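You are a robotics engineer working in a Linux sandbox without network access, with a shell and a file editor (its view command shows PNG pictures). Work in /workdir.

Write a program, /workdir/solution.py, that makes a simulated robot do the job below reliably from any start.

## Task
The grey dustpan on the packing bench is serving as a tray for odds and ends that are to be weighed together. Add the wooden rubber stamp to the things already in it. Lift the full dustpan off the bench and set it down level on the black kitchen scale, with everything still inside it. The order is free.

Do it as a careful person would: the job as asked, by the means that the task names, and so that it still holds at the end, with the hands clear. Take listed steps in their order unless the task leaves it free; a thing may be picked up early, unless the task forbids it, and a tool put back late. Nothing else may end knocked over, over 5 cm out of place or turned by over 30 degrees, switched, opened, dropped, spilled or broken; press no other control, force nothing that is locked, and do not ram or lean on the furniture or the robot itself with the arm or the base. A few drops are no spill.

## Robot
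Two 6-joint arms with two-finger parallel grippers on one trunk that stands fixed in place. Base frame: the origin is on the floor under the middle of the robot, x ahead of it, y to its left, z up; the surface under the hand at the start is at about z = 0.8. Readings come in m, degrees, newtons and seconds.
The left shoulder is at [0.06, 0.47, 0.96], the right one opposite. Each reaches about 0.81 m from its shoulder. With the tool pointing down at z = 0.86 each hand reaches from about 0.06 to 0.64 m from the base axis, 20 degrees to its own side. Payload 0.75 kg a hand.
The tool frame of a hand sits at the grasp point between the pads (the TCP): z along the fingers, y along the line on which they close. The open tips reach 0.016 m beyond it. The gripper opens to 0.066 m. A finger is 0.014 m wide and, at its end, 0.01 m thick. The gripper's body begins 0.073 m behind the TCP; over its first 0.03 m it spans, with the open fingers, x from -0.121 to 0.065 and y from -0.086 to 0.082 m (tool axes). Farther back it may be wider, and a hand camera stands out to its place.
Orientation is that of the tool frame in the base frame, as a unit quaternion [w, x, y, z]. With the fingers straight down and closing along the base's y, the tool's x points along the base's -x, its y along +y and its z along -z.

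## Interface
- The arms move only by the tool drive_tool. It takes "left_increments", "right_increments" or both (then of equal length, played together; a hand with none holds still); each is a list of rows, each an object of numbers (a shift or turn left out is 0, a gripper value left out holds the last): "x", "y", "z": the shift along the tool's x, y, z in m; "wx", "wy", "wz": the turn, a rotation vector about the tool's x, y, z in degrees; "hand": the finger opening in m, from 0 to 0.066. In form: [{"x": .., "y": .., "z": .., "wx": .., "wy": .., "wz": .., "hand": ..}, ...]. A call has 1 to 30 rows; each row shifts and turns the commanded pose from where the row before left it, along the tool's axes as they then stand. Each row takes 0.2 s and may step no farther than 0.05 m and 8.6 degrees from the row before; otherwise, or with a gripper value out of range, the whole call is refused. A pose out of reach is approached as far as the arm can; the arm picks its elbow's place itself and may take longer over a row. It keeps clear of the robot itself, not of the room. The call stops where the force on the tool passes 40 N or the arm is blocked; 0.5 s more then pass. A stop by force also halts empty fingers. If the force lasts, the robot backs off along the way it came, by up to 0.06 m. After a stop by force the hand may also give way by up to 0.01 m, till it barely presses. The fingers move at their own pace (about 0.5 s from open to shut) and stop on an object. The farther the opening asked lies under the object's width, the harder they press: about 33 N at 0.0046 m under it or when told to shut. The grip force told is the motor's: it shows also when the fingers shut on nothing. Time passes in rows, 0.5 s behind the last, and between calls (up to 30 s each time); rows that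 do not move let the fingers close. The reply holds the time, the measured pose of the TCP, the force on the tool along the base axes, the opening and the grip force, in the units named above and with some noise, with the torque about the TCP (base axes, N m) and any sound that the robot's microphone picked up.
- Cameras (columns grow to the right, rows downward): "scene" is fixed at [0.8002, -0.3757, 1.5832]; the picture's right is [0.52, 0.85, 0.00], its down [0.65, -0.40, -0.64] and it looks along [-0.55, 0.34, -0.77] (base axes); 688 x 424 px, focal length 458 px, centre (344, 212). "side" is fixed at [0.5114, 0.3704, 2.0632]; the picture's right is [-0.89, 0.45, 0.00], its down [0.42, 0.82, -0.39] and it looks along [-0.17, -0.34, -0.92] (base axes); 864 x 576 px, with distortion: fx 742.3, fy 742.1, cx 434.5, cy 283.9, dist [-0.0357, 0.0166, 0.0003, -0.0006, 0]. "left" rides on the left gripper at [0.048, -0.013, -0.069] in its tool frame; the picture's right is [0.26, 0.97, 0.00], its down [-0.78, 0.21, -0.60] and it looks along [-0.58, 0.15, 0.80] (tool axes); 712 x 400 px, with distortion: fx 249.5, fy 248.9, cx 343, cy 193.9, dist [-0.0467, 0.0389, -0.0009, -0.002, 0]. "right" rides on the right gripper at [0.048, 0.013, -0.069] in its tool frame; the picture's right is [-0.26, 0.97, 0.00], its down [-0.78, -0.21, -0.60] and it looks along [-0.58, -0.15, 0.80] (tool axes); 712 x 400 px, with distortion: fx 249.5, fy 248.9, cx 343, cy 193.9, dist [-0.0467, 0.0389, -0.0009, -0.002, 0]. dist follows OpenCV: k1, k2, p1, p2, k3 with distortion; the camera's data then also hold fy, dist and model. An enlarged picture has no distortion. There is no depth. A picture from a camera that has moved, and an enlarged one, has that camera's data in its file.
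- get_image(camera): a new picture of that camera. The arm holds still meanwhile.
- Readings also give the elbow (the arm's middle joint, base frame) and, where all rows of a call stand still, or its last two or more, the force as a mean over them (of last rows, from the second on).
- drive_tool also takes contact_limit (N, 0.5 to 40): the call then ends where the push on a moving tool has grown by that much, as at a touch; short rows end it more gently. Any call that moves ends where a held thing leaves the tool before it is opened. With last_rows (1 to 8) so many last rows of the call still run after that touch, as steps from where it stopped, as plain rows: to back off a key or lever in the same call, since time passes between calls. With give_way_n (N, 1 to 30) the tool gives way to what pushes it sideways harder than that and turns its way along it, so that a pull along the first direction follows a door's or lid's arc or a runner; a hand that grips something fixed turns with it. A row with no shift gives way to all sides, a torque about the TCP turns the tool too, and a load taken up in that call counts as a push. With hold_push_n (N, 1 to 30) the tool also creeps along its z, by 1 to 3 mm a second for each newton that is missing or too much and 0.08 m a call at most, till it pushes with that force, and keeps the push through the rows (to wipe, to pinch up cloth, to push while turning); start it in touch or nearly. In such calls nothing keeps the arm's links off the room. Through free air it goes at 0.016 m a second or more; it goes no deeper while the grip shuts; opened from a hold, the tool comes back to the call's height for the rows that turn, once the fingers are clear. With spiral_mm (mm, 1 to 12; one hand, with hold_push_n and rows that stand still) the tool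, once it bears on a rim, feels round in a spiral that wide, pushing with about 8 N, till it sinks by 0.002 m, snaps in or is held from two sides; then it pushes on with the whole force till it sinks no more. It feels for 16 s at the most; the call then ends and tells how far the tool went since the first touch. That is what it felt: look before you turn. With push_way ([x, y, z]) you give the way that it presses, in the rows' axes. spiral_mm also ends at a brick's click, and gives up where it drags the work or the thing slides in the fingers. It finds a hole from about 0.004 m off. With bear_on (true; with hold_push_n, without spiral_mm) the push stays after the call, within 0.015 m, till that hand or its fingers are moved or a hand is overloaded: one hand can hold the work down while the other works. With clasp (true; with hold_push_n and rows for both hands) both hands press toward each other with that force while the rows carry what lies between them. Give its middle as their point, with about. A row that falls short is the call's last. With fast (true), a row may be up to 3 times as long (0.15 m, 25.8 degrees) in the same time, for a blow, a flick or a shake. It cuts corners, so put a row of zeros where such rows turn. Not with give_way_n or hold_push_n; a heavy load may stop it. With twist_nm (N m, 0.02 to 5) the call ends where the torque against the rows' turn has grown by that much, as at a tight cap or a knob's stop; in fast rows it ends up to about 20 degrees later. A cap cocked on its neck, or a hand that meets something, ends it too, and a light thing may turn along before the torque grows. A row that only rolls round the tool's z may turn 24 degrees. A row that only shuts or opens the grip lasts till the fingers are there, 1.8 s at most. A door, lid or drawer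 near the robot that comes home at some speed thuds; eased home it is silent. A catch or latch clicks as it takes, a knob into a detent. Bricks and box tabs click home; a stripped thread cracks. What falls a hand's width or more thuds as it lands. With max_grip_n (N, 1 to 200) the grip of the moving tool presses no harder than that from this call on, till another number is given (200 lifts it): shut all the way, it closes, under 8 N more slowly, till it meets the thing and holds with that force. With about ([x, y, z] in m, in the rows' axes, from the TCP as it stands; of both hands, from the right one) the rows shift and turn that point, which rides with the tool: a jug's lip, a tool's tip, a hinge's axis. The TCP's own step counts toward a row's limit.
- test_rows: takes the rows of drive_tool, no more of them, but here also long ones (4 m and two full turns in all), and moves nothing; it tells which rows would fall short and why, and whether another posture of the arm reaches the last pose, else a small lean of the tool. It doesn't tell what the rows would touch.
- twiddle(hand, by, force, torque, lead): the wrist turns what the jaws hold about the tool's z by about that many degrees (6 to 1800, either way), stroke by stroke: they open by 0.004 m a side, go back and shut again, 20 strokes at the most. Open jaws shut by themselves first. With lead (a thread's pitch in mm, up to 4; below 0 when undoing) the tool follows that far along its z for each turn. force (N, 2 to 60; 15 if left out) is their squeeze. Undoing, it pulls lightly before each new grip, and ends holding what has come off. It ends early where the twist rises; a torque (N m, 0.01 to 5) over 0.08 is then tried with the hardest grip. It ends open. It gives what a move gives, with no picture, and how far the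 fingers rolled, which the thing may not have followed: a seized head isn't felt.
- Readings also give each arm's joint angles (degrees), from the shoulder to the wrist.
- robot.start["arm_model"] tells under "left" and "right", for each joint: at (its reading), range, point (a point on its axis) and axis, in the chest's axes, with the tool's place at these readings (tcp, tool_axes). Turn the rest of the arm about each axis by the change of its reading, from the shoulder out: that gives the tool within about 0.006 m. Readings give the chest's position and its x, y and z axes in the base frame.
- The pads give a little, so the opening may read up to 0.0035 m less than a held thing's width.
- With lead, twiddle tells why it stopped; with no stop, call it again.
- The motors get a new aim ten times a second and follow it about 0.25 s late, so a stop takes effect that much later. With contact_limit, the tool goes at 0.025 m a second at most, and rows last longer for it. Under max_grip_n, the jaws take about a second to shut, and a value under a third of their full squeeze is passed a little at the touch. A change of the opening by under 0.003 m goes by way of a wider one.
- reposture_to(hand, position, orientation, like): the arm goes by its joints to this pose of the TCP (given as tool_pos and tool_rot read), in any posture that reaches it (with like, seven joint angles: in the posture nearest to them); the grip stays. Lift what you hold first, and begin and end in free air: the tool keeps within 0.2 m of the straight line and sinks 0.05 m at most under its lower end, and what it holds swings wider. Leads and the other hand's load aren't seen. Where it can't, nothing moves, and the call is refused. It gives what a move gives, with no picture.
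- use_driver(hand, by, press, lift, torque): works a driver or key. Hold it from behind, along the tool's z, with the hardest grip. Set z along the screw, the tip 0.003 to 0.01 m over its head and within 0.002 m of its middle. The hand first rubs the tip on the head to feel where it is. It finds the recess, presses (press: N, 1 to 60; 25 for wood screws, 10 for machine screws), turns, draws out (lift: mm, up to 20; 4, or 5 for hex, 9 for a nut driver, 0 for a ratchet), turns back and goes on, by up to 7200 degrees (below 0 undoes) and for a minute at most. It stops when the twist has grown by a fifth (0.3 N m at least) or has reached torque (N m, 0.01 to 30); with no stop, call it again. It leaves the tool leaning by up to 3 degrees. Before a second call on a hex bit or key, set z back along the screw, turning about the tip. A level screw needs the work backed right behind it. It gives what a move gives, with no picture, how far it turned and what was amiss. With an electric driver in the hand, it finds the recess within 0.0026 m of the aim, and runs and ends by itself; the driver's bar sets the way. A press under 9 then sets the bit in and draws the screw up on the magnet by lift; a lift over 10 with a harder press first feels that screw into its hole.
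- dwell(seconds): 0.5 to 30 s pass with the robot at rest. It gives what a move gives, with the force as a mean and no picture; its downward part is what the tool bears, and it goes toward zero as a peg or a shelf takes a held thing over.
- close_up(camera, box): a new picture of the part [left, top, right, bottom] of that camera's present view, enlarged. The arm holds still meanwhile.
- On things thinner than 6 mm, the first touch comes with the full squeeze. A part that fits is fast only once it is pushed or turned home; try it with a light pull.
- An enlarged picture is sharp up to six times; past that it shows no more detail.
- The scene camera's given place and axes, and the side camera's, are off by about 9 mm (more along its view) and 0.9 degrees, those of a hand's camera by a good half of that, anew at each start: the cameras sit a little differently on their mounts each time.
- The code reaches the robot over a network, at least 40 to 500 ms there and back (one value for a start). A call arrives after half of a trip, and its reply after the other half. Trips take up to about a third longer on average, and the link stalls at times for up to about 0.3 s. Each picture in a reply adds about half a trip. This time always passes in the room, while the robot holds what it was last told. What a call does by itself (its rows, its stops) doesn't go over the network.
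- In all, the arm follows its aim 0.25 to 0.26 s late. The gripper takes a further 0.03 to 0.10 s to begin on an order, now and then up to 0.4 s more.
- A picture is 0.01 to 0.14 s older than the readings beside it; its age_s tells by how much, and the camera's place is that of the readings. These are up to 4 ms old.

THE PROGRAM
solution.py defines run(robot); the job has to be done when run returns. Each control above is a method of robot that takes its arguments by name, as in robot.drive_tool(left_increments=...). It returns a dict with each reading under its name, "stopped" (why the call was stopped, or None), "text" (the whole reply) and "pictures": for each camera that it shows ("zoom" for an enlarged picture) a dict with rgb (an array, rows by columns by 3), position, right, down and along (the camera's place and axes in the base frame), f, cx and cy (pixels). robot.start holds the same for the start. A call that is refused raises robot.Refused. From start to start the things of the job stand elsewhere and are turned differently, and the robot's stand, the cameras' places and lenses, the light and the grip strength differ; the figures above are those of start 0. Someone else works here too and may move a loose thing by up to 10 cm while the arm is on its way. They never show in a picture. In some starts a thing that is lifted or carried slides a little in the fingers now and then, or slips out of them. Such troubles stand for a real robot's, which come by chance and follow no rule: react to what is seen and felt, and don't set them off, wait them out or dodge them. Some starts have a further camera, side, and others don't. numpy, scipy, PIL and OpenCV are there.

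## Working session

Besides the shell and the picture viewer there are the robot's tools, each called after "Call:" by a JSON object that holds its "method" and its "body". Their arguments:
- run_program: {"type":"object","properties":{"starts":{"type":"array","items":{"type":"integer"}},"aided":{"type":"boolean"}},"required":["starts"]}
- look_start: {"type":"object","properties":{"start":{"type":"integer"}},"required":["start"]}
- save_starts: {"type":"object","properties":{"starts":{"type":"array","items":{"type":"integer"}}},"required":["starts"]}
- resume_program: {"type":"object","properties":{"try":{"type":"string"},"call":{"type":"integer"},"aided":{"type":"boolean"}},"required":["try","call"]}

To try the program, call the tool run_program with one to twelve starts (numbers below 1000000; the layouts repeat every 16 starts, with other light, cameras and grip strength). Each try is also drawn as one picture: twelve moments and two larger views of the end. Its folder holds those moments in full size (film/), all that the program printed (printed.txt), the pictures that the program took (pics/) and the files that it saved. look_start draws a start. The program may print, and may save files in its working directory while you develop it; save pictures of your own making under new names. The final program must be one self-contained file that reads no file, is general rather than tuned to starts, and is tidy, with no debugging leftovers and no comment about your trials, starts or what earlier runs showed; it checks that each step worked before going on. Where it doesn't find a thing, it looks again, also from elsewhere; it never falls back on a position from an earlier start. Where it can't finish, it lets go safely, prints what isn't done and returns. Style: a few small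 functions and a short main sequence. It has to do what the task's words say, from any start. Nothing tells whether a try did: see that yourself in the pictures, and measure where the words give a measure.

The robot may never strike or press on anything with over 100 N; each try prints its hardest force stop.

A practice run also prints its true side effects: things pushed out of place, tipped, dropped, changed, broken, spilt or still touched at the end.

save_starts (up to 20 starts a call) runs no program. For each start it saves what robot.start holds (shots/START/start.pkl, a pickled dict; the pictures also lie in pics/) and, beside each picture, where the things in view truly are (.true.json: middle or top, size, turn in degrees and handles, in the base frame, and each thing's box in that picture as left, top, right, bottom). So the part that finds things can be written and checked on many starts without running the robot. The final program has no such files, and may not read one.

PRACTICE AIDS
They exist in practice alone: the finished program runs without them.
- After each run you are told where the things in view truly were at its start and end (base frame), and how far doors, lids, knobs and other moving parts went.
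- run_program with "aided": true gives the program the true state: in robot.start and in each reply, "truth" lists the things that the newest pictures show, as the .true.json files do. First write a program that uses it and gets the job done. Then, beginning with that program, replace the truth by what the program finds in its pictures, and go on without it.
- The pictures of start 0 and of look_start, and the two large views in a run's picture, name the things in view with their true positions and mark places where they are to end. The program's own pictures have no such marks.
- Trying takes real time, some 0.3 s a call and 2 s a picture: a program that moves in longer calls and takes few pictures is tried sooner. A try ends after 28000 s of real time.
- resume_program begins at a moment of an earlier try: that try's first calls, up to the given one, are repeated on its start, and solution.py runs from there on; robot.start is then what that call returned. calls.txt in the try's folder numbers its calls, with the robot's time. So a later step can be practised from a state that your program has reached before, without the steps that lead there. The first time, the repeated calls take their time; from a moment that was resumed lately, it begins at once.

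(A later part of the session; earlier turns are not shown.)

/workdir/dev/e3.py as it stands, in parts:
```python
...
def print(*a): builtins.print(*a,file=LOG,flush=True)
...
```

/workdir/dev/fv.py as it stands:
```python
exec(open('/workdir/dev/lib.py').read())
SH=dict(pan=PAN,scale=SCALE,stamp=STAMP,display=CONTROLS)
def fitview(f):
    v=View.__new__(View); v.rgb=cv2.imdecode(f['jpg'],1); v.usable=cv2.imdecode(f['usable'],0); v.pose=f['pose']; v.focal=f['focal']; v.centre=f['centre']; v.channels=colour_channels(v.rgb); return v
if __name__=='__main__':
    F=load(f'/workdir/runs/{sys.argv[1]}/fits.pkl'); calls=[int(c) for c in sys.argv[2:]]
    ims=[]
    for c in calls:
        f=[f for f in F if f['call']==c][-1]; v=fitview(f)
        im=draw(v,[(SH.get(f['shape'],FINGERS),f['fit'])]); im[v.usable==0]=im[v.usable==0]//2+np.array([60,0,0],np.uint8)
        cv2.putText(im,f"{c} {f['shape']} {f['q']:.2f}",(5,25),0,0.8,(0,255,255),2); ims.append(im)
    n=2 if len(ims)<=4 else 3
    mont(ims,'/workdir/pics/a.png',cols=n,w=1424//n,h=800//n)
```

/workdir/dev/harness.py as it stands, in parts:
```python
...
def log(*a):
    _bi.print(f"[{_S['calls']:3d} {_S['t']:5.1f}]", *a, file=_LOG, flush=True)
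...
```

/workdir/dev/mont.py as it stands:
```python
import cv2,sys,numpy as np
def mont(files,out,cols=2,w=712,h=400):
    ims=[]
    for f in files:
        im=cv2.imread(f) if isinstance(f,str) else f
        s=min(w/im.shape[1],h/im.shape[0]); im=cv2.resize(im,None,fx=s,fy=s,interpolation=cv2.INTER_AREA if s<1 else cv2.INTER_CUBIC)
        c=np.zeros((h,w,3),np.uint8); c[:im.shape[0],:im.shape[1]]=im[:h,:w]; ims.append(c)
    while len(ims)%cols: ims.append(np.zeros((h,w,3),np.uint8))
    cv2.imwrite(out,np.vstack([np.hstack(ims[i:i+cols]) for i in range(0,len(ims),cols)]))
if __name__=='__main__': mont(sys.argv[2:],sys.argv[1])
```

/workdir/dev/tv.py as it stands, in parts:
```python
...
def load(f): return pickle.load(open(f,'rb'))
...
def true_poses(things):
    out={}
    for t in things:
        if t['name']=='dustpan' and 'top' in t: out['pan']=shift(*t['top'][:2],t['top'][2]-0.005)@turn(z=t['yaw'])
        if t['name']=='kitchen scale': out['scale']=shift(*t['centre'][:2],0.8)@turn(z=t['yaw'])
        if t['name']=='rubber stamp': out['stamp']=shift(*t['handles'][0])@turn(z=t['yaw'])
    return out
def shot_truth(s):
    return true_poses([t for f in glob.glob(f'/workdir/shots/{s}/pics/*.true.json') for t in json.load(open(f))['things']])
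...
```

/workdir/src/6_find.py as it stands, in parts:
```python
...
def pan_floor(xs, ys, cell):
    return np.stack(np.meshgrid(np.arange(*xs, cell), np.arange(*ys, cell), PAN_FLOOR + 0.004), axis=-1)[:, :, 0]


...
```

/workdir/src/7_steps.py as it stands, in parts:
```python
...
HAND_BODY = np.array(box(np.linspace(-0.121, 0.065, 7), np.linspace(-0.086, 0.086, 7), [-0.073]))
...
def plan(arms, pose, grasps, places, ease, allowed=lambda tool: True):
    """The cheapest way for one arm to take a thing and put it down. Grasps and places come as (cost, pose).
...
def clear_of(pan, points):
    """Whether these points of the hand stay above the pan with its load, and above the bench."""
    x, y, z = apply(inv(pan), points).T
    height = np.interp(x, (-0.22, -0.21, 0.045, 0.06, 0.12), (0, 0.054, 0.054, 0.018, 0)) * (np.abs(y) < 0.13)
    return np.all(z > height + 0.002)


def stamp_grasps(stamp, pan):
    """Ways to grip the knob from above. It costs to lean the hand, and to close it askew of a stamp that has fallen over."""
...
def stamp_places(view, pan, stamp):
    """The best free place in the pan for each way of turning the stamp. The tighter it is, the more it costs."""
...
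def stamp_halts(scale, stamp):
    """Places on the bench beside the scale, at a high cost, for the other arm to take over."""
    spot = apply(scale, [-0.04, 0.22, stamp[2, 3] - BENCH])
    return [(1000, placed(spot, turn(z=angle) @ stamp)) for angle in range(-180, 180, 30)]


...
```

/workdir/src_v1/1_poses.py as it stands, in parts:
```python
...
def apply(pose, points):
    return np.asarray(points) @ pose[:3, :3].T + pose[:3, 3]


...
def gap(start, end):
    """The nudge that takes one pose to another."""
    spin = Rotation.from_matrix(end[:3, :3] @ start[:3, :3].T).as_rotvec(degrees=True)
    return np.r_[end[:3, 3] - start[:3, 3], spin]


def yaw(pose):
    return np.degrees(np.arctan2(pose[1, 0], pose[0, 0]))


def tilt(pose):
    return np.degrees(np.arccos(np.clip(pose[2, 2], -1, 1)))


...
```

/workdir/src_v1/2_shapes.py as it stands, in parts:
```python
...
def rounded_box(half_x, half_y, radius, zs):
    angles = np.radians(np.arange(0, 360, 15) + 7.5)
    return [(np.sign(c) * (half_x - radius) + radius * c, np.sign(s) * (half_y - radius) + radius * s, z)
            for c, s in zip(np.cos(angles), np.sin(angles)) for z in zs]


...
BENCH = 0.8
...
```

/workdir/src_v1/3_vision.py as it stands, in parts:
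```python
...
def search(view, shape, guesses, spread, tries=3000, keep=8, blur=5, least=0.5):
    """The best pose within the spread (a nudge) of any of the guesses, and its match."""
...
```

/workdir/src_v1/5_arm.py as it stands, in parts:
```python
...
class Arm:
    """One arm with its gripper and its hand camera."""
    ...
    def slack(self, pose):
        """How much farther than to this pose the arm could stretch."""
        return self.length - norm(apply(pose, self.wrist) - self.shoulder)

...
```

View /workdir/runs/027_start143/film.png

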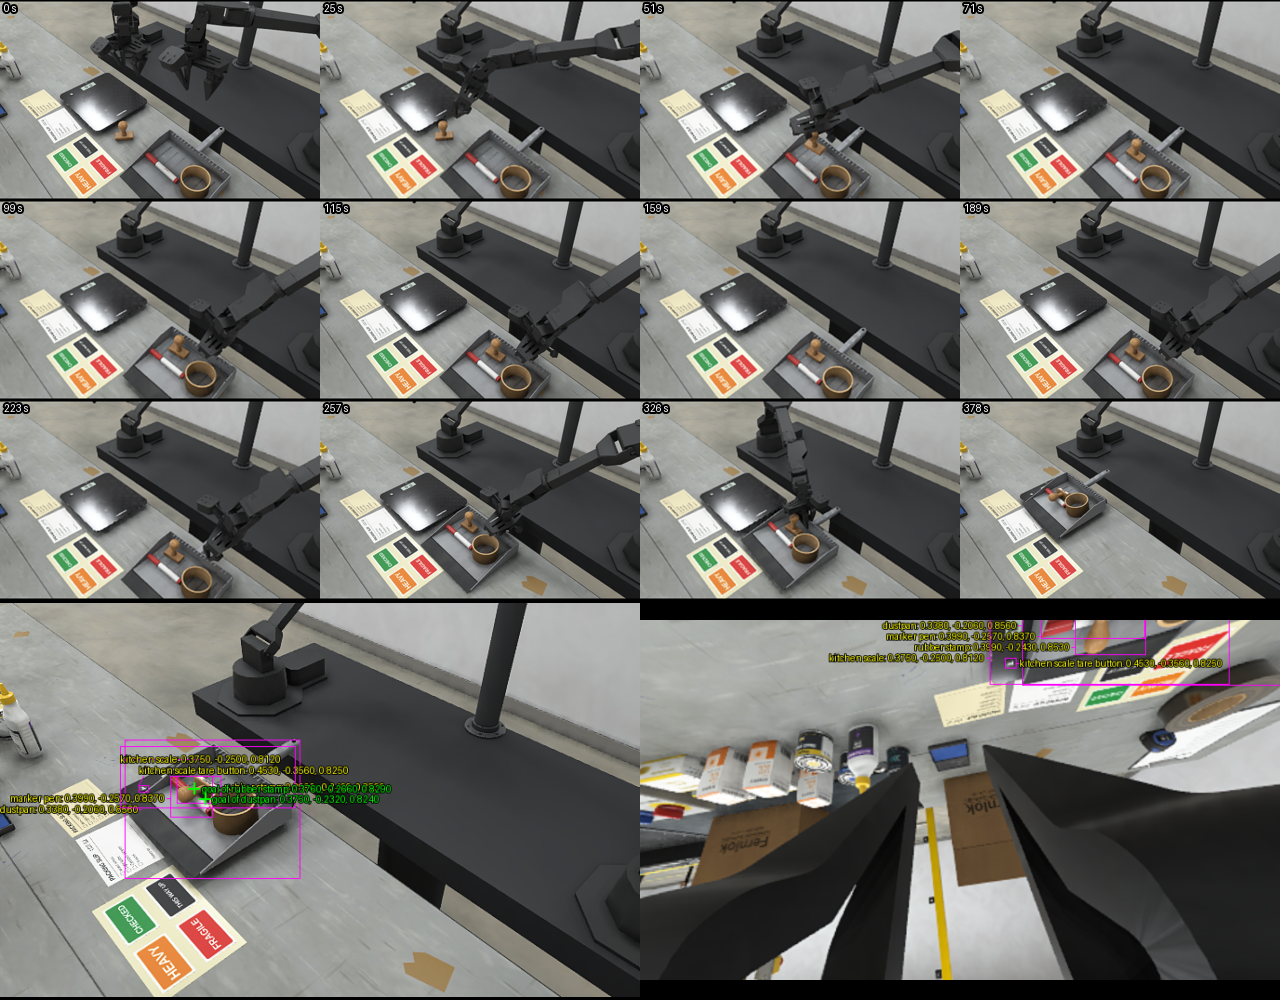

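View /workdir/runs/027_start112/film.png

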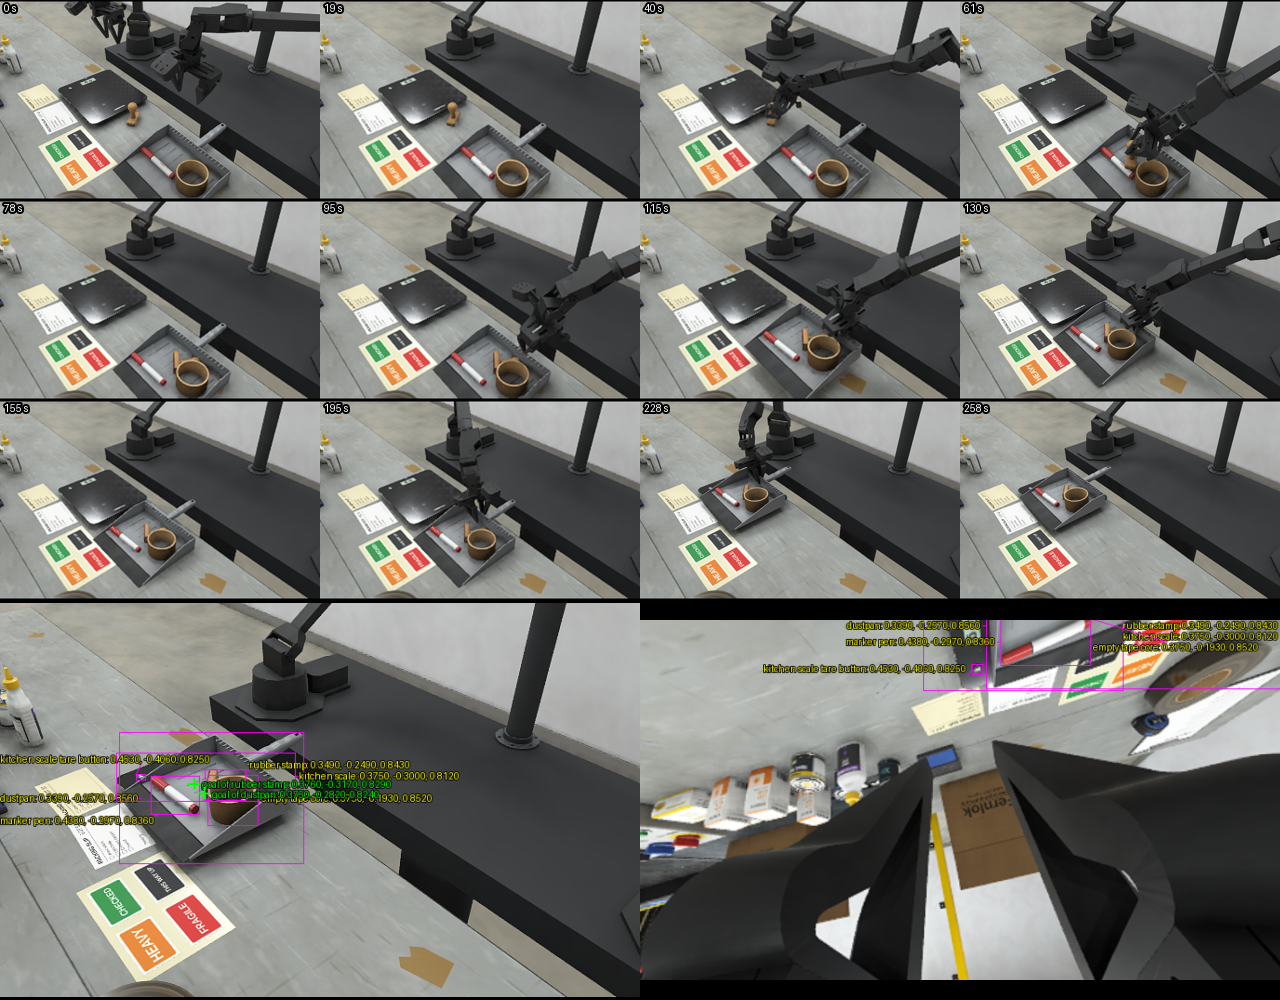

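```bash
cd /workdir; cat dev/lg.sh; cut -c1-230 runs/027_start112/log.txt | grep -v "fit other" | sed -n '14,62p'
```

```text
#!/bin/sh
# compact log: lg.sh run from to
awk -v a=$2 -v b=$3 '{n=substr($0,2,3)+0} n>=a && n<=b' /workdir/runs/$1/log.txt | grep -v "fit other" | sed -e 's/ z\[[^]]*\]//' -e 's/ F=\[[^,]*,[^,]*,/ Fz/' -e 's/ [0-9.]*s TRUE/ T/' -e 's/  */ /g' -e 's/(the readings are.*//' -e 's/; the commanded pose.*//' -e 's/0\.0*\([0-9]\{3,4\}\)/&/g' | cut -c1-${4:-170}
[ 11   6.5] plan left tool (353 -116 861 | -20.9 -36.2 -57.5) -> (377 102 865 | -20.9 -36.2 -57.5) place (377 102 865 | 0.0 0.0 34.4) 0.4s
[ 12  20.8] left grip 0.066 moved=[-0.6  1.1 -0.2 -0.1  0.   0.3] w=0.0664 g=0.1 F=[3.8, -1.2, 0.9]
[ 15  29.1] left move (324 -66 930 | -20.9 -36.2 -57.5) n=1 miss=[-2.4 -2.3 -0.3  0.2 -0.2 -0.5] w=0.0664 g=0.0 F=[-6.6, 13.4, 0.8]
[ 16  29.1]   fit stamp left q=0.66 (374 -110 843 | 4.7 -1.7 33.9) d[ 21   7 -18   5   0   0] 0.5s TRUE yaw -146.0 tilt 0 z[0.8, 0.878] h[0.363, -0.114, 0.861]
[ 17  29.1]   fit stamp scene q=0.68 (351 -120 858 | 2.9 -1.1 34.1) d[ 0 -1  0  0  0  0] 0.3s TRUE yaw -146.0 tilt 0 z[0.8, 0.878] h[0.363, -0.114, 0.861]
[ 17  29.1]   fit stamp scene q=0.68 (351 -119 858 | 2.8 -1.1 34.3) d[0 0 0 0 0 0] 0.2s TRUE yaw -146.0 tilt 0 z[0.8, 0.878] h[0.363, -0.114, 0.861]
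[ 18  33.4] left move (356 -79 885 | -20.9 -36.2 -57.5) n=1 miss=[ 0.9 -1.  -0.9 -0.1 -0.1 -0.1] w=0.0664 g=0.0 F=[-8.5, 15.4, 2.7]
[ 19  33.4]   fit stamp left q=0.64 (371 -114 844 | 7.1 -1.1 33.7) d[-3 -4  1  2  1  0] 0.4s TRUE yaw -146.0 tilt 0 z[0.8, 0.878] h[0.363, -0.114, 0.861]
[ 20  36.1] left move (361 -97 867 | -20.9 -36.2 -57.5) n=1 miss=[ 2.2  0.3  1.2 -0.4 -0.  -0. ] w=0.0664 g=0.0 F=[-8.4, 18.6, 2.0]
[ 21  36.1]   fit stamp left q=0.63 (370 -113 846 | 6.8 -1.1 33.3) d[0 0 2 0 0 0] 0.5s TRUE yaw -146.0 tilt 0 z[0.8, 0.878] h[0.363, -0.114, 0.861]
[ 22  38.5] left grip 0.066 moved=[ 0.2 -0.6  0.1 -0.1 -0.  -0. ] w=0.0664 g=0.0 F=[-7.7, 14.4, 2.2]
[ 23  39.9] left move (370 -113 846 | -20.9 -36.2 -57.5) n=1 miss=[-0.2  0.1  0.2  0.1  0.2  0.1] w=0.0664 g=0.0 F=[-8.6, 19.4, 2.1]
[ 24  41.4] left grip 0 moved=[ 0.  -0.5 -0.4  0.   0.   0. ] w=0.0297 g=32.9 F=[-4.2, 10.9, 3.2]
[ 25  41.4]   fit stamp scene q=0.31 (354 -117 861 | 2.8 -0.7 34.3) d[2 3 2 0 0 0] 0.4s TRUE yaw -146.0 tilt 0 z[0.8, 0.878] h[0.364, -0.114, 0.861]
[ 25  41.4]   fit stamp scene q=0.31 (352 -119 858 | 2.8 -0.9 34.4) d[1 0 0 0 0 0] 0.2s TRUE yaw -146.0 tilt 0 z[0.8, 0.878] h[0.364, -0.114, 0.861]
[ 27  45.9] left move (370 -114 917 | -20.9 -36.1 -57.3) n=2 miss=[-0.1 -0.3  0.5  0.3  0.1  0.1] w=0.0297 g=32.8 F=[3.8, -7.8, -7.4]
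[ 29  50.8] left move (394 105 922 | -20.6 -35.8 -57.2) n=2 miss=[ 0.5  0.4  3.1 -0.8  0.1 -0.4] w=0.0297 g=32.7 F=[9.9, -9.7, -5.3]
[ 30  50.8]   fit pan scene q=0.71 (396 145 809 | 0.0 0.7 -0.1) d[0 0 0 0 0 0] 0.3s TRUE top[0.4, 0.137, 0.805] yaw 0.0 tilt 0 z[0.8, 0.864] h[0.243, 0.137, 0.849]
[ 30  50.8]   fit pan scene q=0.71 (396 145 809 | 0.0 0.8 -0.1) d[0 0 0 0 0 0] 0.2s TRUE top[0.4, 0.137, 0.805] yaw 0.0 tilt 0 z[0.8, 0.864] h[0.243, 0.137, 0.849]
[ 31  50.8]   fit stamp scene q=0.47 (381 108 932 | 2.3 -1.5 35.2) d[ 6  8 -2  0 -1  1] 0.3s TRUE yaw -144.0 tilt 2 z[0.876, 0.956] h[0.394, 0.112, 0.938]
[ 31  50.8]   fit stamp scene q=0.46 (382 109 934 | 2.3 -1.2 34.9) d[7 9 0 0 0 1] 0.2s TRUE yaw -144.0 tilt 2 z[0.876, 0.956] h[0.394, 0.112, 0.938]
[ 33  55.9] left move (394 105 868 | -21.5 -36.1 -57.3) n=2 miss=[-0.7 -0.6  2.2 -0.2 -0.7 -0.4] w=0.0297 g=33.0 F=[-5.3, 7.5, 9.8]
[ 35  60.7]    after touch  TRUE yaw -143.0 tilt 3 z[0.818, 0.899] h[0.395, 0.115, 0.88]
[ 35  60.7] left touch moved=[ 0.8 -0.7  0.4 -0.2  0.2  0.4] w=0.0297 g=33.2 F=[-3.6, 3.0, 7.0] 
[ 36  62.5] left grip 0.0547 moved=[-0.6  0.4 -3.5  0.3  0.2 -0.1] w=0.0542 g=0.0 F=[-2.0, 1.3, 4.7]
[ 39  69.8] left move (240 470 1130 | 0.0 -30.0 0.0) n=1 miss=[-1.5  2.7 -2.6 -1.   0.2  0.1] w=0.0542 g=0.1 F=[4.5, 2.7, -7.2]
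[ 40  69.8]   fit pan scene q=0.79 (396 145 809 | -0.0 0.7 -0.1) d[0 0 0 0 0 0] 0.3s TRUE top[0.4, 0.137, 0.805] yaw 0.0 tilt 0 z[0.8, 0.864] h[0.243, 0.137, 0.849]
[ 40  69.8]   fit pan scene q=0.79 (396 145 809 | -0.0 0.8 -0.2) d[0 0 0 0 0 0] 0.2s TRUE top[0.4, 0.137, 0.805] yaw 0.0 tilt 0 z[0.8, 0.864] h[0.243, 0.137, 0.849]
[ 41  69.8]   fit scale scene q=0.85 (372 -289 809 | 0.1 -0.1 -0.2) d[0 0 0 0 0 0] 0.4s TRUE yaw 0.0 tilt 0 z[0.8, 0.824] c[0.375, -0.3, 0.812]
[ 41  69.8]   fit scale scene q=0.85 (371 -289 809 | 0.1 -0.1 -0.3) d[0 0 0 0 0 0] 0.2s TRUE yaw 0.0 tilt 0 z[0.8, 0.824] c[0.375, -0.3, 0.812]
[ 42  69.8]   fit pan scene q=0.79 (396 145 809 | -0.0 0.8 -0.1) d[5 5 9 0 1 0] 0.3s TRUE top[0.4, 0.137, 0.805] yaw 0.0 tilt 0 z[0.8, 0.864] h[0.243, 0.137, 0.849]
[ 43  69.8]   fit stamp scene q=0.29 (370 131 856 | 2.1 -0.6 47.1) d[-5 31 -6 -1  0 13] 0.3s TRUE yaw -132.0 tilt 89 z[0.803, 0.835] h[0.351, 0.163, 0.819]
[ 43  69.8]   fit stamp scene q=0.09 (379 108 862 | 2.7 -1.1 34.2) d[3 8 0 0 0 0] 0.2s TRUE yaw -132.0 tilt 89 z[0.803, 0.835] h[0.351, 0.163, 0.819]
[ 44  69.8]   fit stamp scene q=0.29 (370 132 857 | 2.1 -0.7 47.2) d[-5 31 -6 -1  0 13] 0.4s TRUE yaw -132.0 tilt 89 z[0.803, 0.835] h[0.351, 0.163, 0.819]
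[ 44  69.8]   fit stamp scene q=0.09 (379 108 862 | 2.7 -1.0 34.3) d[3 8 0 0 0 0] 0.2s TRUE yaw -132.0 tilt 89 z[0.803, 0.835] h[0.351, 0.163, 0.819]
[ 45  69.8]   fit stamp scene q=0.26 (368 185 857 | 11.4 -0.3 152.6) 0.6s TRUE yaw -132.0 tilt 89 z[0.803, 0.835] h[0.351, 0.163, 0.819]
[ 45  69.8]   fit stamp scene q=0.36 (340 164 817 | 44.6 -98.1 -97.5) 1.6s TRUE yaw -132.0 tilt 89 z[0.803, 0.835] h[0.351, 0.163, 0.819]
[ 46  69.8]   fit stamp side q=0.57 (373 136 854 | 4.5 -11.9 133.2) 0.8s TRUE yaw -132.0 tilt 89 z[0.803, 0.835] h[0.351, 0.163, 0.819]
[ 46  69.8]   fit stamp side q=0.58 (366 158 812 | 47.2 -99.7 -96.8) 2.2s TRUE yaw -132.0 tilt 89 z[0.803, 0.835] h[0.351, 0.163, 0.819]
[ 47  69.8]   fit stamp side q=0.53 (367 156 814 | 3.2 -9.0 137.2) d[ -7  24 -47   7   0   4] 0.4s TRUE yaw -132.0 tilt 89 z[0.803, 0.835] h[0.351, 0.163, 0.819]
[ 47  69.8] plan left tool (310 180 828 | -11.8 -11.8 -89.6) -> (287 40 828 | -11.8 -11.8 -89.7) place (367 -1 800 | 0.0 0.0 -0.3) 0.0s
[ 48  83.6] left grip 0.066 moved=[-0.5  0.5  2.9  0.1 -0.5  0.1] w=0.0658 g=0.0 F=[3.0, -2.5, -2.4]
[ 50  88.5] left move (311 217 963 | -11.8 -11.8 -89.6) n=1 miss=[-2.3  4.9  1.5  0.4 -0.1  0.4] w=0.0658 g=0.1 F=[-7.7, 7.5, -2.7]
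[ 51  88.5]   fit pan left q=0.74 (397 148 787 | 3.1 1.0 -2.0) d[  5   8 -13   3   1  -2] 0.4s TRUE top[0.4, 0.137, 0.805] yaw 0.0 tilt 0 z[0.8, 0.864] h[0.243, 0.137, 0.849]
[ 52  88.5]   fit pan scene q=0.75 (396 145 809 | 0.0 1.1 -0.3) d[0 0 0 0 0 0] 0.3s TRUE top[0.4, 0.137, 0.805] yaw 0.0 tilt 0 z[0.8, 0.864] h[0.243, 0.137, 0.849]
[ 52  88.5]   fit pan scene q=0.76 (396 145 809 | 0.0 0.9 -0.2) d[0 0 0 0 0 0] 0.2s TRUE top[0.4, 0.137, 0.805] yaw 0.0 tilt 0 z[0.8, 0.864] h[0.243, 0.137, 0.849]
[ 53  92.6] left move (320 211 921 | -10.4 -8.4 -91.5) n=1 miss=[-0.4 -1.7  0.  -0.2  0.1 -0.1] w=0.0658 g=0.1 F=[-7.1, 7.3, 0.8]
[ 54  92.6]   fit pan left q=0.76 (397 148 790 | 2.7 1.2 -1.6) d[0 0 3 0 0 0] 0.5s TRUE top[0.4, 0.137, 0.805] yaw 0.0 tilt 0 z[0.8, 0.864] h[0.243, 0.137, 0.849]
[ 56  96.2] left move (320 206 899 | -10.8 -8.6 -91.1) n=2 miss=[ 0.4 -1.  -1.3  0.1  0.   0.2] w=0.0658 g=0.0 F=[2.8, -1.4, 5.0]
```

```bash
cd /workdir; cat dev/lib.py | head -40; echo; cat dev/t33.py | head -50
```

```text
import pickle,glob,sys,json,time,os
for f in sorted(glob.glob('/workdir/src/*.py')): exec(compile(open(f).read(),f,'exec'))
exec('\n'.join(l for l in open('/workdir/dev/tv.py').read().split('\n') if not l.startswith("for f in ('geom'")))

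# stamp places vs the true load, on first-survey pan views of all runs and on start pictures
exec(open('/workdir/dev/fv.py').read().split("if __name__")[0])
from multiprocessing import Pool
if len(sys.argv)>1: exec(open(sys.argv[1]).read())
def clearance(pan,place):
    p=apply(inv(pan)@place,rounded_box(0.0315,0.0152,0.0035,[0]))[:,:2]; p=np.r_[p,(p+np.roll(p,1,0))/2]
    return min((norm(p-[0,0.06],axis=1)-0.042).min(),(norm(p-np.c_[np.full(len(p),0.025),np.clip(p[:,1],-0.12,0.012)],axis=1)-0.009).min())
def judge(v,fit,tag):
    pan=at_rest(v,fit,level(fit,BENCH)); P=sorted(stamp_places(v,pan,shift(z=BENCH+KNOB_HEIGHT)),key=lambda e:e[0])
    near=[clearance(pan,p) for c,p in P if c<P[0][0]+15]
    return tag,round(P[0][0]),round(1e3*near[0]),round(1e3*min(near)),((inv(pan)@P[0][1])[:2,3]*1e3).round().tolist()
def job(d):
    out=[]
    if 'shots' in d:
        S=load(d+'/start.pkl')
        for cam in ('side',):
            if cam in S['pictures']:
                v=View(S['pictures'][cam])
                for p in find_pan(v,1):
                    p,q=search(v,PAN,[p]*2,spread(0.02,0.015,2,5))
                    if q>0.66: out.append(judge(v,p,d[-8:]+cam))
        return out
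    if not os.path.exists(d+'/fits.pkl'): return out
    seen=set()
    for f in load(d+'/fits.pkl'):
        if f['call']<12 and f['shape']=='pan' and abs(f['spread'][0]-0.035)<1e-9 and f['tag'] not in seen and f['q']>0.5:
            seen.add(f['tag']); out.append(judge(fitview(f),f['fit'],d[-12:]+f['tag']))
    return out
if __name__=='__main__':
    R=sum(Pool(2).map(job,sorted(glob.glob('/workdir/runs/01[3-9]*')+glob.glob('/workdir/runs/02[0126]*')+glob.glob('/workdir/shots/*'))),[])
    for cam in ('scene','side'):
        A=np.array([r[1:4] for r in R if r[0].endswith(cam)]); print(cam,len(A),'cost, clearance, worst near\n',np.percentile(A,[0,5,50,95,100],axis=0).T)
    for r in R:
        if r[3]<5 or r[4][0]>0: print(*r)
```

```bash
cd /workdir; cat > dev/t42.py <<'EOF'
# reliability of the fixed camera's stamp fit while the stamp hangs over the pan
import re,glob,numpy as np
rows=[]
for f in sorted(glob.glob('runs/0*/log.txt')):
    run=int(f.split('/')[1][:3])
    if run<16: continue
    L=open(f).read().split('\n'); pan=None; bycall={}
    for l in L:
        m=re.search(r'fit pan (scene|side) q=(\S+) \(([^|]*)\|.*TRUE top\[([^\]]*)\]',l)
        if m: pan=(np.array(m.group(3).split(),float),np.array(eval(m.group(4)))*1e3)
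        m=re.search(r'\[ *(\d+) .*fit stamp (scene|side) q=(\S+) \(([^|]*)\|[^)]*\) d\[([^\]]*)\].*TRUE .* h\[([^\]]*)\]',l)
        if m and pan:
            h=np.array(eval(m.group(6)))*1e3
            if h[2]>900 and abs(h[1]-pan[1][1])<130:
                p=np.array(m.group(4).split(),float); d=np.array(m.group(5).split(),float)[:3]
                err=(p-pan[0])-(h-pan[1]+[0,0,5])
                bycall.setdefault(m.group(1),[]).append((float(m.group(3)),err,err-d))
    for c,v in bycall.items():
        b=v[1] if len(v)>1 and v[1][0]>v[0][0]-0.04 else v[0]
        rows.append((b[0],f.split('/')[1],c,b[1],b[2]))
rows.sort(key=lambda r:r[0])
for lo,hi in ((0,.2),(.2,.3),(.3,.35),(.35,.4),(.4,.45),(.45,.5),(.5,.6),(.6,1)):
    R=[r for r in rows if lo<=r[0]<hi]
    print(lo,hi,len(R),'fit',np.sort([int(np.hypot(*r[3][:2])) for r in R]),'guess',np.sort([int(np.hypot(*r[4][:2])) for r in R]))
EOF
python3 dev/t42.py
```

```text
0 0.2 5 fit [ 25  45  46  54 124] guess [38 67 84 86 94]
0.2 0.3 7 fit [ 2 24 24 30 35 51 94] guess [ 4 20 35 67 72 79 85]
0.3 0.35 2 fit [16 18] guess [21 29]
0.35 0.4 4 fit [  5  27  57 101] guess [ 7 30 55 83]
0.4 0.45 5 fit [ 5 15 19 20 35] guess [14 21 22 29 54]
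0.45 0.5 7 fit [ 9 13 13 13 30 39 52] guess [12 12 17 22 25 27 55]
0.5 0.6 12 fit [ 9 11 11 13 13 14 17 17 20 21 23 26] guess [ 3  7  8 10 17 20 21 24 26 27 29 32]
0.6 1 11 fit [ 8 11 13 15 26 26 31 34 44 45 50] guess [ 8 12 15 27 29 31 31 34 37 44 52]
```

```bash
cd /workdir; cat > dev/t42.py <<'EOF'
# reliability of the fixed camera's stamp fit while the stamp hangs over the pan
exec(open('/workdir/dev/lib.py').read())
rows=[]
def ray(eye,p,h): return eye+(p-eye)*(h-eye[2])/(p[2]-eye[2])
for d in sorted(glob.glob('/workdir/runs/0*')):
    if int(d.split('/')[-1][:3])<16 or not os.path.exists(d+'/fits.pkl'): continue
    pan=None; by={}
    for f in load(d+'/fits.pkl'):
        if f['tag'] not in('scene','side') or f['fit'] is None: continue
        T={t['name']:t for t in f['truth']}; eye=f['pose'][:3,3]
        if f['shape']=='pan' and 'dustpan' in T and 'top' in T['dustpan']: pan=ray(eye,f['fit'][:3,3],BENCH),np.array(T['dustpan']['top'])
        if f['shape']=='stamp' and 'rubber stamp' in T and pan and 'handles' in T['rubber stamp']:
            h=np.array(T['rubber stamp']['handles'][0])
            if h[2]>0.9 and abs(h[1]-pan[1][1])<0.13:
                e=lambda p:((ray(eye,p[:3,3],0.937)-pan[0])-(h-pan[1]))[:2]*1e3
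                by.setdefault(f['call'],[]).append((f['q'],d[-13:],f['call'],e(f['fit']),e(f['guess']),h[2]))
    for c,v in by.items(): rows.append(v[1] if len(v)>1 and v[1][0]>v[0][0]-0.04 else v[0])
for lo,hi in ((0,.2),(.2,.3),(.3,.35),(.35,.4),(.4,.45),(.45,.5),(.5,.6),(.6,1)):
    R=[r for r in rows if lo<=r[0]<hi]
    print(lo,hi,len(R),'fit',np.array([int(norm(r[3])) for r in R]),'guess',np.array([int(norm(r[4])) for r in R]))
print(np.sort([r[5] for r in rows]))
EOF
python3 dev/t42.py
```

```text
0 0.2 0 fit [] guess []
0.2 0.3 0 fit [] guess []
0.3 0.35 0 fit [] guess []
0.35 0.4 0 fit [] guess []
0.4 0.45 0 fit [] guess []
0.45 0.5 0 fit [] guess []
0.5 0.6 0 fit [] guess []
0.6 1 0 fit [] guess []
[]
```

```bash
cd /workdir; python3 - <<'EOF'
import pickle
F=pickle.load(open('runs/027_start112/fits.pkl','rb'))
f=[f for f in F if f['call']==31][0]
print(f['tag'],f['shape'],[t for t in f['truth'] if t['name'] in('dustpan','rubber stamp')])
EOF
```

```text
scene stamp [{'name': 'rubber stamp', 'centre': [0.394, 0.112, 0.916], 'size': [0.062, 0.032, 0.078], 'yaw': -144.0, 'tilt': 2, 'foot_top_z': [0.876, 0.956], 'handles': [[0.394, 0.112, 0.938]]}, {'name': 'dustpan', 'top': [0.4, 0.137, 0.805], 'size': [0.143, 0.202], 'yaw': 0.0}, {'name': 'dustpan', 'centre': [0.362, 0.137, 0.832], 'size': [0.343, 0.245, 0.064], 'yaw': 0.0, 'tilt': 0, 'foot_top_z': [0.8, 0.864], 'handles': [[0.243, 0.137, 0.849]]}]
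```

```bash
cd /workdir; sed -i "s/T={t\['name'\]:t for t in f\['truth'\]};/T={t['name']:t for t in f['truth'] if t['name']!='dustpan' or 'top' in t};/" dev/t42.py; python3 dev/t42.py
```

```text
0 0.2 3 fit [119  36   3] guess [100  60  16]
0.2 0.3 6 fit [  6   3 156   9  54   2] guess [  6  12 116  60  95   1]
0.3 0.35 2 fit [2 3] guess [ 7 13]
0.35 0.4 0 fit [] guess []
0.4 0.45 2 fit [7 8] guess [6 2]
0.45 0.5 6 fit [ 6 30  3  2  4  4] guess [ 9 34  2  7 11 15]
0.5 0.6 9 fit [ 3  1  8 42  3  2 14 19  5] guess [ 4  7  8 41  5 15  7 14  0]
0.6 1 0 fit [] guess []
[0.911 0.917 0.921 0.928 0.928 0.929 0.93  0.931 0.931 0.931 0.931 0.931 0.933 0.933 0.933 0.933 0.934 0.934 0.934 0.935 0.936 0.936 0.938 0.94  0.94  0.94  0.94  0.941]
```

```bash
cd /workdir; cat >> dev/t42.py <<'EOF'
for r in rows:
    if max(norm(r[3]),norm(r[4]))>13: print(round(r[0],2),r[1],r[2],r[3].round(),r[4].round())
EOF
python3 dev/t42.py | tail -n +10; grep -c "fit stamp" runs/01[6-9]*/log.txt | wc -l; dev/lg.sh 027_start4 24 36;  dev/lg.sh 027_start25 24 36
```

```text
0.26 /018_start134 63 [ -98. -122.] [-75. -89.]
0.04 /019_start138 37 [ -56. -106.] [-48. -88.]
0.25 /019_start138 46 [ 4. -8.] [-49. -35.]
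0.27 /019_start140 31 [-20. -51.] [-44. -84.]
0.16 /019_start140 40 [-36.  -6.] [-54. -28.]
0.6 /019_start145 29 [32. 29.] [30. 29.]
0.46 /020_start138 45 [ 3. 30.] [ 5. 35.]
0.52 026_start1000 32 [3. 1.] [-1. 15.]
0.46 /027_start112 31 [-1. -4.] [ -8. -13.]
0.5 /027_start143 33 [12.  8.] [-6. -4.]
0.53 /027_start143 37 [16. 12.] [12.  9.]
0.17 s/027_start25 31 [-1. -3.] [-16.  -0.]
0.34 ns/027_start4 32 [ 3. -2.] [ -9. -10.]
30
[ 24 37.8] left grip 0 moved=[ 1.8 -1.3 0.3 -0. 0. 0.1] w=0.0295 g=29.4 Fz -0.1]
[ 25 37.8] fit stamp scene q=0.58 (438 14 843 | -1.1 -2.4 158.8) d[ 2 -2 4 2 0 0] T yaw -22.0 tilt 0 h[0.443, 0.011, 0.861]
[ 25 37.8] fit stamp scene q=0.58 (436 15 839 | -1.6 -1.6 159.1) d[ 0 -1 0 1 0 0] T yaw -22.0 tilt 0 h[0.443, 0.011, 0.861]
[ 27 41.5] left move (450 15 928 | -10.0 -23.7 -44.2) n=2 miss=[ 0.2 0.3 -0.3 0. 0.1 0.1] w=0.0295 g=27.9 Fz -10.1]
[ 30 49.3] left move (440 168 932 | -26.2 -14.8 -117.7) n=3 miss=[ 1.4 1.7 0.7 -0.1 -0.3 -0.2] w=0.0295 g=27.1 Fz -3.2]
[ 31 49.3] fit pan scene q=0.69 (452 188 796 | 0.5 0.5 0.3) d[0 0 0 0 0 0] T top[0.45, 0.187, 0.805] yaw 0.0 tilt 0 h[0.293, 0.187, 0.849]
[ 31 49.3] fit pan scene q=0.68 (452 188 796 | 0.6 0.7 0.3) d[0 0 0 0 0 0] T top[0.45, 0.187, 0.805] yaw 0.0 tilt 0 h[0.293, 0.187, 0.849]
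[ 32 49.3] fit stamp scene q=0.34 (431 186 907 | 3.4 -5.4 84.7) d[ 7 12 -8 6 -1 1] T yaw -96.0 tilt 9 h[0.443, 0.173, 0.929]
[ 32 49.3] fit stamp scene q=0.29 (436 187 915 | -0.6 -1.0 87.1) d[12 14 0 0 0 3] T yaw -96.0 tilt 9 h[0.443, 0.173, 0.929]
[ 34 53.5] left move (442 170 875 | -25.9 -15.0 -118.0) n=2 miss=[ 0.7 -0. -1.9 0.1 0.1 0. ] w=0.0294 g=27.1 Fz 6.3]
[ 36 58.2] after touch TRUE yaw -92.0 tilt 36 h[0.443, 0.173, 0.871]
[ 36 58.2] left touch moved=[ 0. 0.2 -0.7 -0.2 0.2 0.2] w=0.0294 g=27.7 Fz 6.9] 
[ 24 35.4] left grip 0 moved=[ 0.5 -0.4 -0.3 -0. -0.3 0. ] w=0.0300 g=32.7 Fz 3.3]
[ 25 35.4] fit stamp scene q=0.39 (409 -88 831 | 2.3 -2.9 -12.6) d[ 2 0 0 0 -2 2] T yaw -13.0 tilt 1 h[0.463, -0.07, 0.861]
[ 25 35.4] fit stamp scene q=0.38 (410 -88 831 | 1.8 -1.7 -13.4) d[3 1 0 0 0 1] T yaw -13.0 tilt 1 h[0.463, -0.07, 0.861]
[ 27 39.3] left move (465 -78 931 | -21.0 -36.5 -57.4) n=2 miss=[-0.9 0.4 0.7 0.4 0.2 0.1] w=0.0300 g=33.0 Fz -7.2]
[ 29 46.2] left move (441 95 935 | -46.3 -19.3 -128.0) n=2 miss=[ 1.6 -0.8 3.6 -0.9 -0.9 -0.2] w=0.0300 g=33.1 Fz 3.5]
[ 30 46.2] fit pan scene q=0.70 (420 137 795 | 1.1 2.2 -2.2) d[1 1 2 0 0 0] T top[0.45, 0.137, 0.805] yaw 0.0 tilt 0 h[0.293, 0.137, 0.849]
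[ 30 46.2] fit pan scene q=0.70 (419 137 794 | 0.9 2.4 -2.2) d[0 0 1 0 0 0] T top[0.45, 0.137, 0.805] yaw 0.0 tilt 0 h[0.293, 0.137, 0.849]
[ 31 46.2] fit stamp scene q=0.16 (401 90 912 | 1.9 -0.4 -90.3) d[20 0 6 -1 0 -1] T yaw -88.0 tilt 1 h[0.449, 0.102, 0.94]
[ 31 46.2] fit stamp scene q=0.17 (397 87 907 | 2.5 0.1 -89.9) d[16 -3 0 0 0 -1] T yaw -88.0 tilt 1 h[0.449, 0.102, 0.94]
[ 32 49.2] left move (443 95 882 | -45.9 -20.7 -128.5) n=1 miss=[ 0.3 0.8 0.7 0.2 0.2 -0.2] w=0.0300 g=33.3 Fz 5.1]
[ 34 53.8] after touch TRUE yaw -88.0 tilt 1 h[0.45, 0.101, 0.865]
[ 36 58.7] after touch TRUE yaw -87.0 tilt 1 h[0.45, 0.101, 0.864]
[ 36 58.7] left touch moved=[ -0.1 -0.9 -22. -0.2 0.2 0.4] w=0.0300 g=33.1 Fz 7.6] 
```

```bash
cd /workdir; cat dev/tv.py | grep -n "^def" ; cat > dev/t43.py <<'EOF'
# planned stamp place vs true load, with the true poses, for all shots
exec(open('/workdir/dev/lib.py').read())
from multiprocessing import Pool
if len(sys.argv)>1: exec(open(sys.argv[1]).read())
def dist_load(p): return np.minimum(norm(p-[0,0.06],axis=-1)-0.042, norm(p-np.stack([np.full(p.shape[:-1],0.025),np.clip(p[...,1],-0.11,0.01)],-1),axis=-1)-0.009)
def clearance(pan,place):
    p=apply(inv(pan)@place,rounded_box(0.0315,0.0152,0.0035,[0]))[:,:2]; p=np.r_[p,(p+np.roll(p,1,0))/2]
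    return dist_load(p).min()
def room_in_pan(view,pan,cell=0.002):
    floor = pan_floor((-0.044, 0.072), (-0.076, 0.12), cell)
    free=dist_load(floor[...,:2])>0
    return floor, cell * ndimage.distance_transform_edt(np.pad(free, 1))[1:-1, 1:-1]
class R: pass
def job(s):
    S=load(f'/workdir/shots/{s}/start.pkl'); r=R(); r.start=S
    T={t['name']:t for t in json.load(open(f'/workdir/shots/{s}/pics/000_scene.true.json')) if t['name']!='dustpan' or 'top' in t} if False else None
    P=true_poses(shot_truth(s))
    if not all(k in P for k in('pan','scale','stamp')): return (s,'?')
    arms=[Arm(r,'right'),Arm(r,'left')]; pan,scale,stamp=P['pan'],P['scale'],P['stamp']
    places=stamp_places(None,pan,stamp)
    arm,grasp,place=plan(arms,stamp,stamp_grasps(stamp,pan),places+stamp_halts(scale,stamp),0.07,lambda tool: clear_of(pan,apply(tool,HAND_BODY)))
    c=[c for c,p in places if p is place]
    rel=inv(pan)@place
    return s%16,s,arm.side[0],'cost %.0f'%c[0] if c else 'halt','best %.0f'%min(c for c,p in places),'clear %.0f'%(1e3*clearance(pan,place)),(rel[:2,3]*1e3).round().tolist(),'yaw %.0f'%yaw(rel),'turn %.0f'%gap(stamp,place)[5],'pitch %.0f'%(180-tilt(stamp@grasp)),'slack %.0f %.0f'%(1e3*arm.slack(stamp@grasp),1e3*arm.slack(place@grasp))
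if __name__=='__main__':
    for r in sorted(Pool(2).map(job,range(32)),key=lambda r:r[:2] if len(r)>2 else (99,r[0])): print(*r)
EOF
sed -n '/^def true_poses/,/^def mont/p' dev/tv.py | head -40; python3 dev/t43.py
```

```text
6:def load(f): return pickle.load(open(f,'rb'))
7:def tool(r,h):
9:def draw(view,items,scale=1):
15:def true_poses(things):
22:def shot_truth(s):
24:def mount(h):
27:def handview(f):
def true_poses(things):
    out={}
    for t in things:
        if t['name']=='dustpan' and 'top' in t: out['pan']=shift(*t['top'][:2],t['top'][2]-0.005)@turn(z=t['yaw'])
        if t['name']=='kitchen scale': out['scale']=shift(*t['centre'][:2],0.8)@turn(z=t['yaw'])
        if t['name']=='rubber stamp': out['stamp']=shift(*t['handles'][0])@turn(z=t['yaw'])
    return out
def shot_truth(s):
    return true_poses([t for f in glob.glob(f'/workdir/shots/{s}/pics/*.true.json') for t in json.load(open(f))['things']])
def mount(h):
    st=load('/workdir/shots/0/start.pkl'); return inv(tool(st,h))@View(st['pictures'][h]).pose
MOUNT={h:mount(h) for h in('left','right')}
def handview(f):
    r=load(f); h=list(r['pictures'])[0]; v=View(r['pictures'][h]); return v,v.pose@inv(MOUNT[h]),hmultiprocessing.pool.RemoteTraceback: 
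"""
Traceback (most recent call last):
  File "/workdir/dev/t43.py", line 17, in job
    P=true_poses(shot_truth(s))
  File "<string>", line 17, in true_poses
TypeError: string indices must be integers, not 'str'
"""

The above exception was the direct cause of the following exception:

Traceback (most recent call last):
  File "/workdir/dev/t43.py", line 26, in <module>
    for r in sorted(Pool(2).map(job,range(32)),key=lambda r:r[:2] if len(r)>2 else (99,r[0])): print(*r)
                    ~~~~~~~~~~~^^^^^^^^^^^^^^^
TypeError: string indices must be integers, not 'str'
```

```bash
cd /workdir; sed -i 's/P=true_poses(shot_truth(s))/P=shot_truth(s)/; /if False else None/d' dev/t43.py; python3 dev/t43.py
```

```text
0 0 l cost 28 best 28 clear 12 [-16.0, -26.0] yaw -101 turn 45 pitch 40 slack 73 219
0 16 l cost 28 best 28 clear 12 [-16.0, -26.0] yaw -101 turn 45 pitch 40 slack 74 220
1 1 r cost 26 best 26 clear 13 [-14.0, -28.0] yaw 87 turn 75 pitch 45 slack 164 75
1 17 r cost 26 best 26 clear 13 [-14.0, -28.0] yaw 87 turn 75 pitch 45 slack 164 75
2 2 r cost 26 best 26 clear 14 [-16.0, -26.0] yaw -96 turn 60 pitch 40 slack 226 72
2 18 r cost 26 best 26 clear 14 [-16.0, -26.0] yaw -96 turn 60 pitch 40 slack 226 72
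3 3 r cost 29 best 27 clear 12 [-14.0, -30.0] yaw 96 turn 15 pitch 45 slack 195 56
3 19 r cost 29 best 27 clear 12 [-14.0, -30.0] yaw 96 turn 15 pitch 45 slack 195 56
4 4 l cost 27 best 27 clear 13 [-16.0, -26.0] yaw -97 turn -75 pitch 20 slack 69 119
4 20 l cost 27 best 27 clear 13 [-16.0, -26.0] yaw -97 turn -75 pitch 20 slack 69 119
5 5 l cost 28 best 28 clear 14 [-16.0, -28.0] yaw -87 turn -75 pitch 20 slack 69 117
5 21 l cost 29 best 29 clear 14 [-16.0, -28.0] yaw -86 turn -75 pitch 20 slack 69 117
6 6 l cost 26 best 26 clear 13 [-16.0, -26.0] yaw -90 turn -15 pitch 45 slack 76 239
6 22 l cost 26 best 26 clear 13 [-16.0, -26.0] yaw -90 turn -15 pitch 45 slack 76 239
7 7 r cost 26 best 26 clear 13 [-16.0, -26.0] yaw 83 turn 30 pitch 45 slack 218 74
7 23 r cost 26 best 26 clear 13 [-16.0, -26.0] yaw 83 turn 30 pitch 45 slack 218 74
8 8 r cost 29 best 28 clear 13 [-14.0, -30.0] yaw 93 turn 105 pitch 45 slack 71 77
8 24 r cost 29 best 28 clear 13 [-14.0, -30.0] yaw 93 turn 105 pitch 45 slack 71 77
9 9 l cost 28 best 28 clear 12 [-16.0, -26.0] yaw -88 turn -75 pitch 45 slack 71 100
9 25 l cost 28 best 28 clear 12 [-16.0, -26.0] yaw -88 turn -75 pitch 45 slack 71 100
10 10 r cost 28 best 28 clear 12 [-16.0, -26.0] yaw 80 turn -60 pitch 30 slack 109 74
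10 26 r cost 28 best 28 clear 12 [-16.0, -26.0] yaw 80 turn -60 pitch 30 slack 109 75
11 11 l cost 27 best 27 clear 14 [-16.0, -26.0] yaw 85 turn 75 pitch 30 slack 77 193
11 27 l cost 27 best 27 clear 14 [-16.0, -26.0] yaw 85 turn 75 pitch 30 slack 77 194
12 12 r cost 28 best 28 clear 14 [-16.0, -28.0] yaw -86 turn 0 pitch 45 slack 150 75
12 28 r cost 28 best 28 clear 14 [-16.0, -28.0] yaw -86 turn 0 pitch 45 slack 150 75
13 13 r cost 26 best 26 clear 14 [-16.0, -26.0] yaw 84 turn -30 pitch 45 slack 152 73
13 29 r cost 26 best 26 clear 14 [-16.0, -26.0] yaw 84 turn -30 pitch 45 slack 152 73
14 14 l cost 28 best 28 clear 14 [-16.0, -28.0] yaw -87 turn 75 pitch 35 slack 83 156
14 30 l cost 28 best 28 clear 14 [-16.0, -28.0] yaw -87 turn 75 pitch 35 slack 83 156
15 15 l cost 27 best 27 clear 13 [-16.0, -26.0] yaw -98 turn -60 pitch 35 slack 83 165
15 31 l cost 27 best 27 clear 13 [-16.0, -26.0] yaw -98 turn -60 pitch 35 slack 83 165
```

```bash
cd /workdir; cat dev/t32.py; grep -n "fit pan" runs/027_start112/log.txt | head -8 | cut -c1-150; python3 dev/t32.py 027_start112:8 027_start143:8 027_start4:8 027_start25:8
```

```text
exec(open('/workdir/dev/fv.py').read().split("if __name__")[0])
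ims=[]
for a in sys.argv[1:]:
    r,c=a.split(':'); f=[f for f in load(f'/workdir/runs/{r}/fits.pkl') if f['call']==int(c) and f['shape']=='pan'][-1]; v=fitview(f)
    pan=at_rest(v,f['fit'],level(f['fit'],BENCH)); floor,room=room_in_pan(v,pan)
    ims+=[draw(v,[(PAN,f['fit'])]),sample_colours(v,apply(pan,floor)).astype(np.uint8)[...,::-1].copy(),cv2.cvtColor(np.clip(room*6000+60*(room>0),0,255).astype(np.uint8),cv2.COLOR_GRAY2BGR)]
mont(ims,'/workdir/pics/a.png',cols=3,w=440,h=340)
3:[  3   6.5]   fit pan scene q=0.80 (396 145 809 | -0.2 0.4 0.0) 1.4s TRUE top[0.4, 0.137, 0.805] yaw 0.0 tilt 0 z[0.8, 0.864] h[0.243, 0.137, 0.849]
4:[  3   6.5]   fit pan scene q=0.80 (396 145 809 | -0.2 0.5 -0.0) d[0 0 0 0 0 0] 0.3s TRUE top[0.4, 0.137, 0.805] yaw 0.0 tilt 0 z[0.8, 0.864] h[0.24
5:[  4   6.5]   fit pan scene q=0.78 (396 145 809 | 0.0 0.8 -0.1) d[5 5 9 0 1 0] 0.3s TRUE top[0.4, 0.137, 0.805] yaw 0.0 tilt 0 z[0.8, 0.864] h[0.243
9:[  7   6.5]   fit pan scene q=0.79 (396 145 809 | 0.0 0.9 -0.2) d[5 5 9 0 1 0] 0.3s TRUE top[0.4, 0.137, 0.805] yaw 0.0 tilt 0 z[0.8, 0.864] h[0.243
35:[ 30  50.8]   fit pan scene q=0.71 (396 145 809 | 0.0 0.7 -0.1) d[0 0 0 0 0 0] 0.3s TRUE top[0.4, 0.137, 0.805] yaw 0.0 tilt 0 z[0.8, 0.864] h[0.24
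36:[ 30  50.8]   fit pan scene q=0.71 (396 145 809 | 0.0 0.8 -0.1) d[0 0 0 0 0 0] 0.2s TRUE top[0.4, 0.137, 0.805] yaw 0.0 tilt 0 z[0.8, 0.864] h[0.24
44:[ 40  69.8]   fit pan scene q=0.79 (396 145 809 | -0.0 0.7 -0.1) d[0 0 0 0 0 0] 0.3s TRUE top[0.4, 0.137, 0.805] yaw 0.0 tilt 0 z[0.8, 0.864] h[0.2
45:[ 40  69.8]   fit pan scene q=0.79 (396 145 809 | -0.0 0.8 -0.2) d[0 0 0 0 0 0] 0.2s TRUE top[0.4, 0.137, 0.805] yaw 0.0 tilt 0 z[0.8, 0.864] h[0.2Traceback (most recent call last):
  File "/workdir/dev/t32.py", line 4, in <module>
    r,c=a.split(':'); f=[f for f in load(f'/workdir/runs/{r}/fits.pkl') if f['call']==int(c) and f['shape']=='pan'][-1]; v=fitview(f)
                        ~~~~~~~~~~~~~~~~~~~~~~~~~~~~~~~~~~~~~~~~~~~~~~~~~~~~~~~~~~~~~~~~~~~~~~~~~~~~~~~~~~~~~~~~~~~^^^^
IndexError: list index out of range
```

```bash
cd /workdir; python3 dev/t32.py 027_start112:7 027_start143:7
```

```text
(no output)
```

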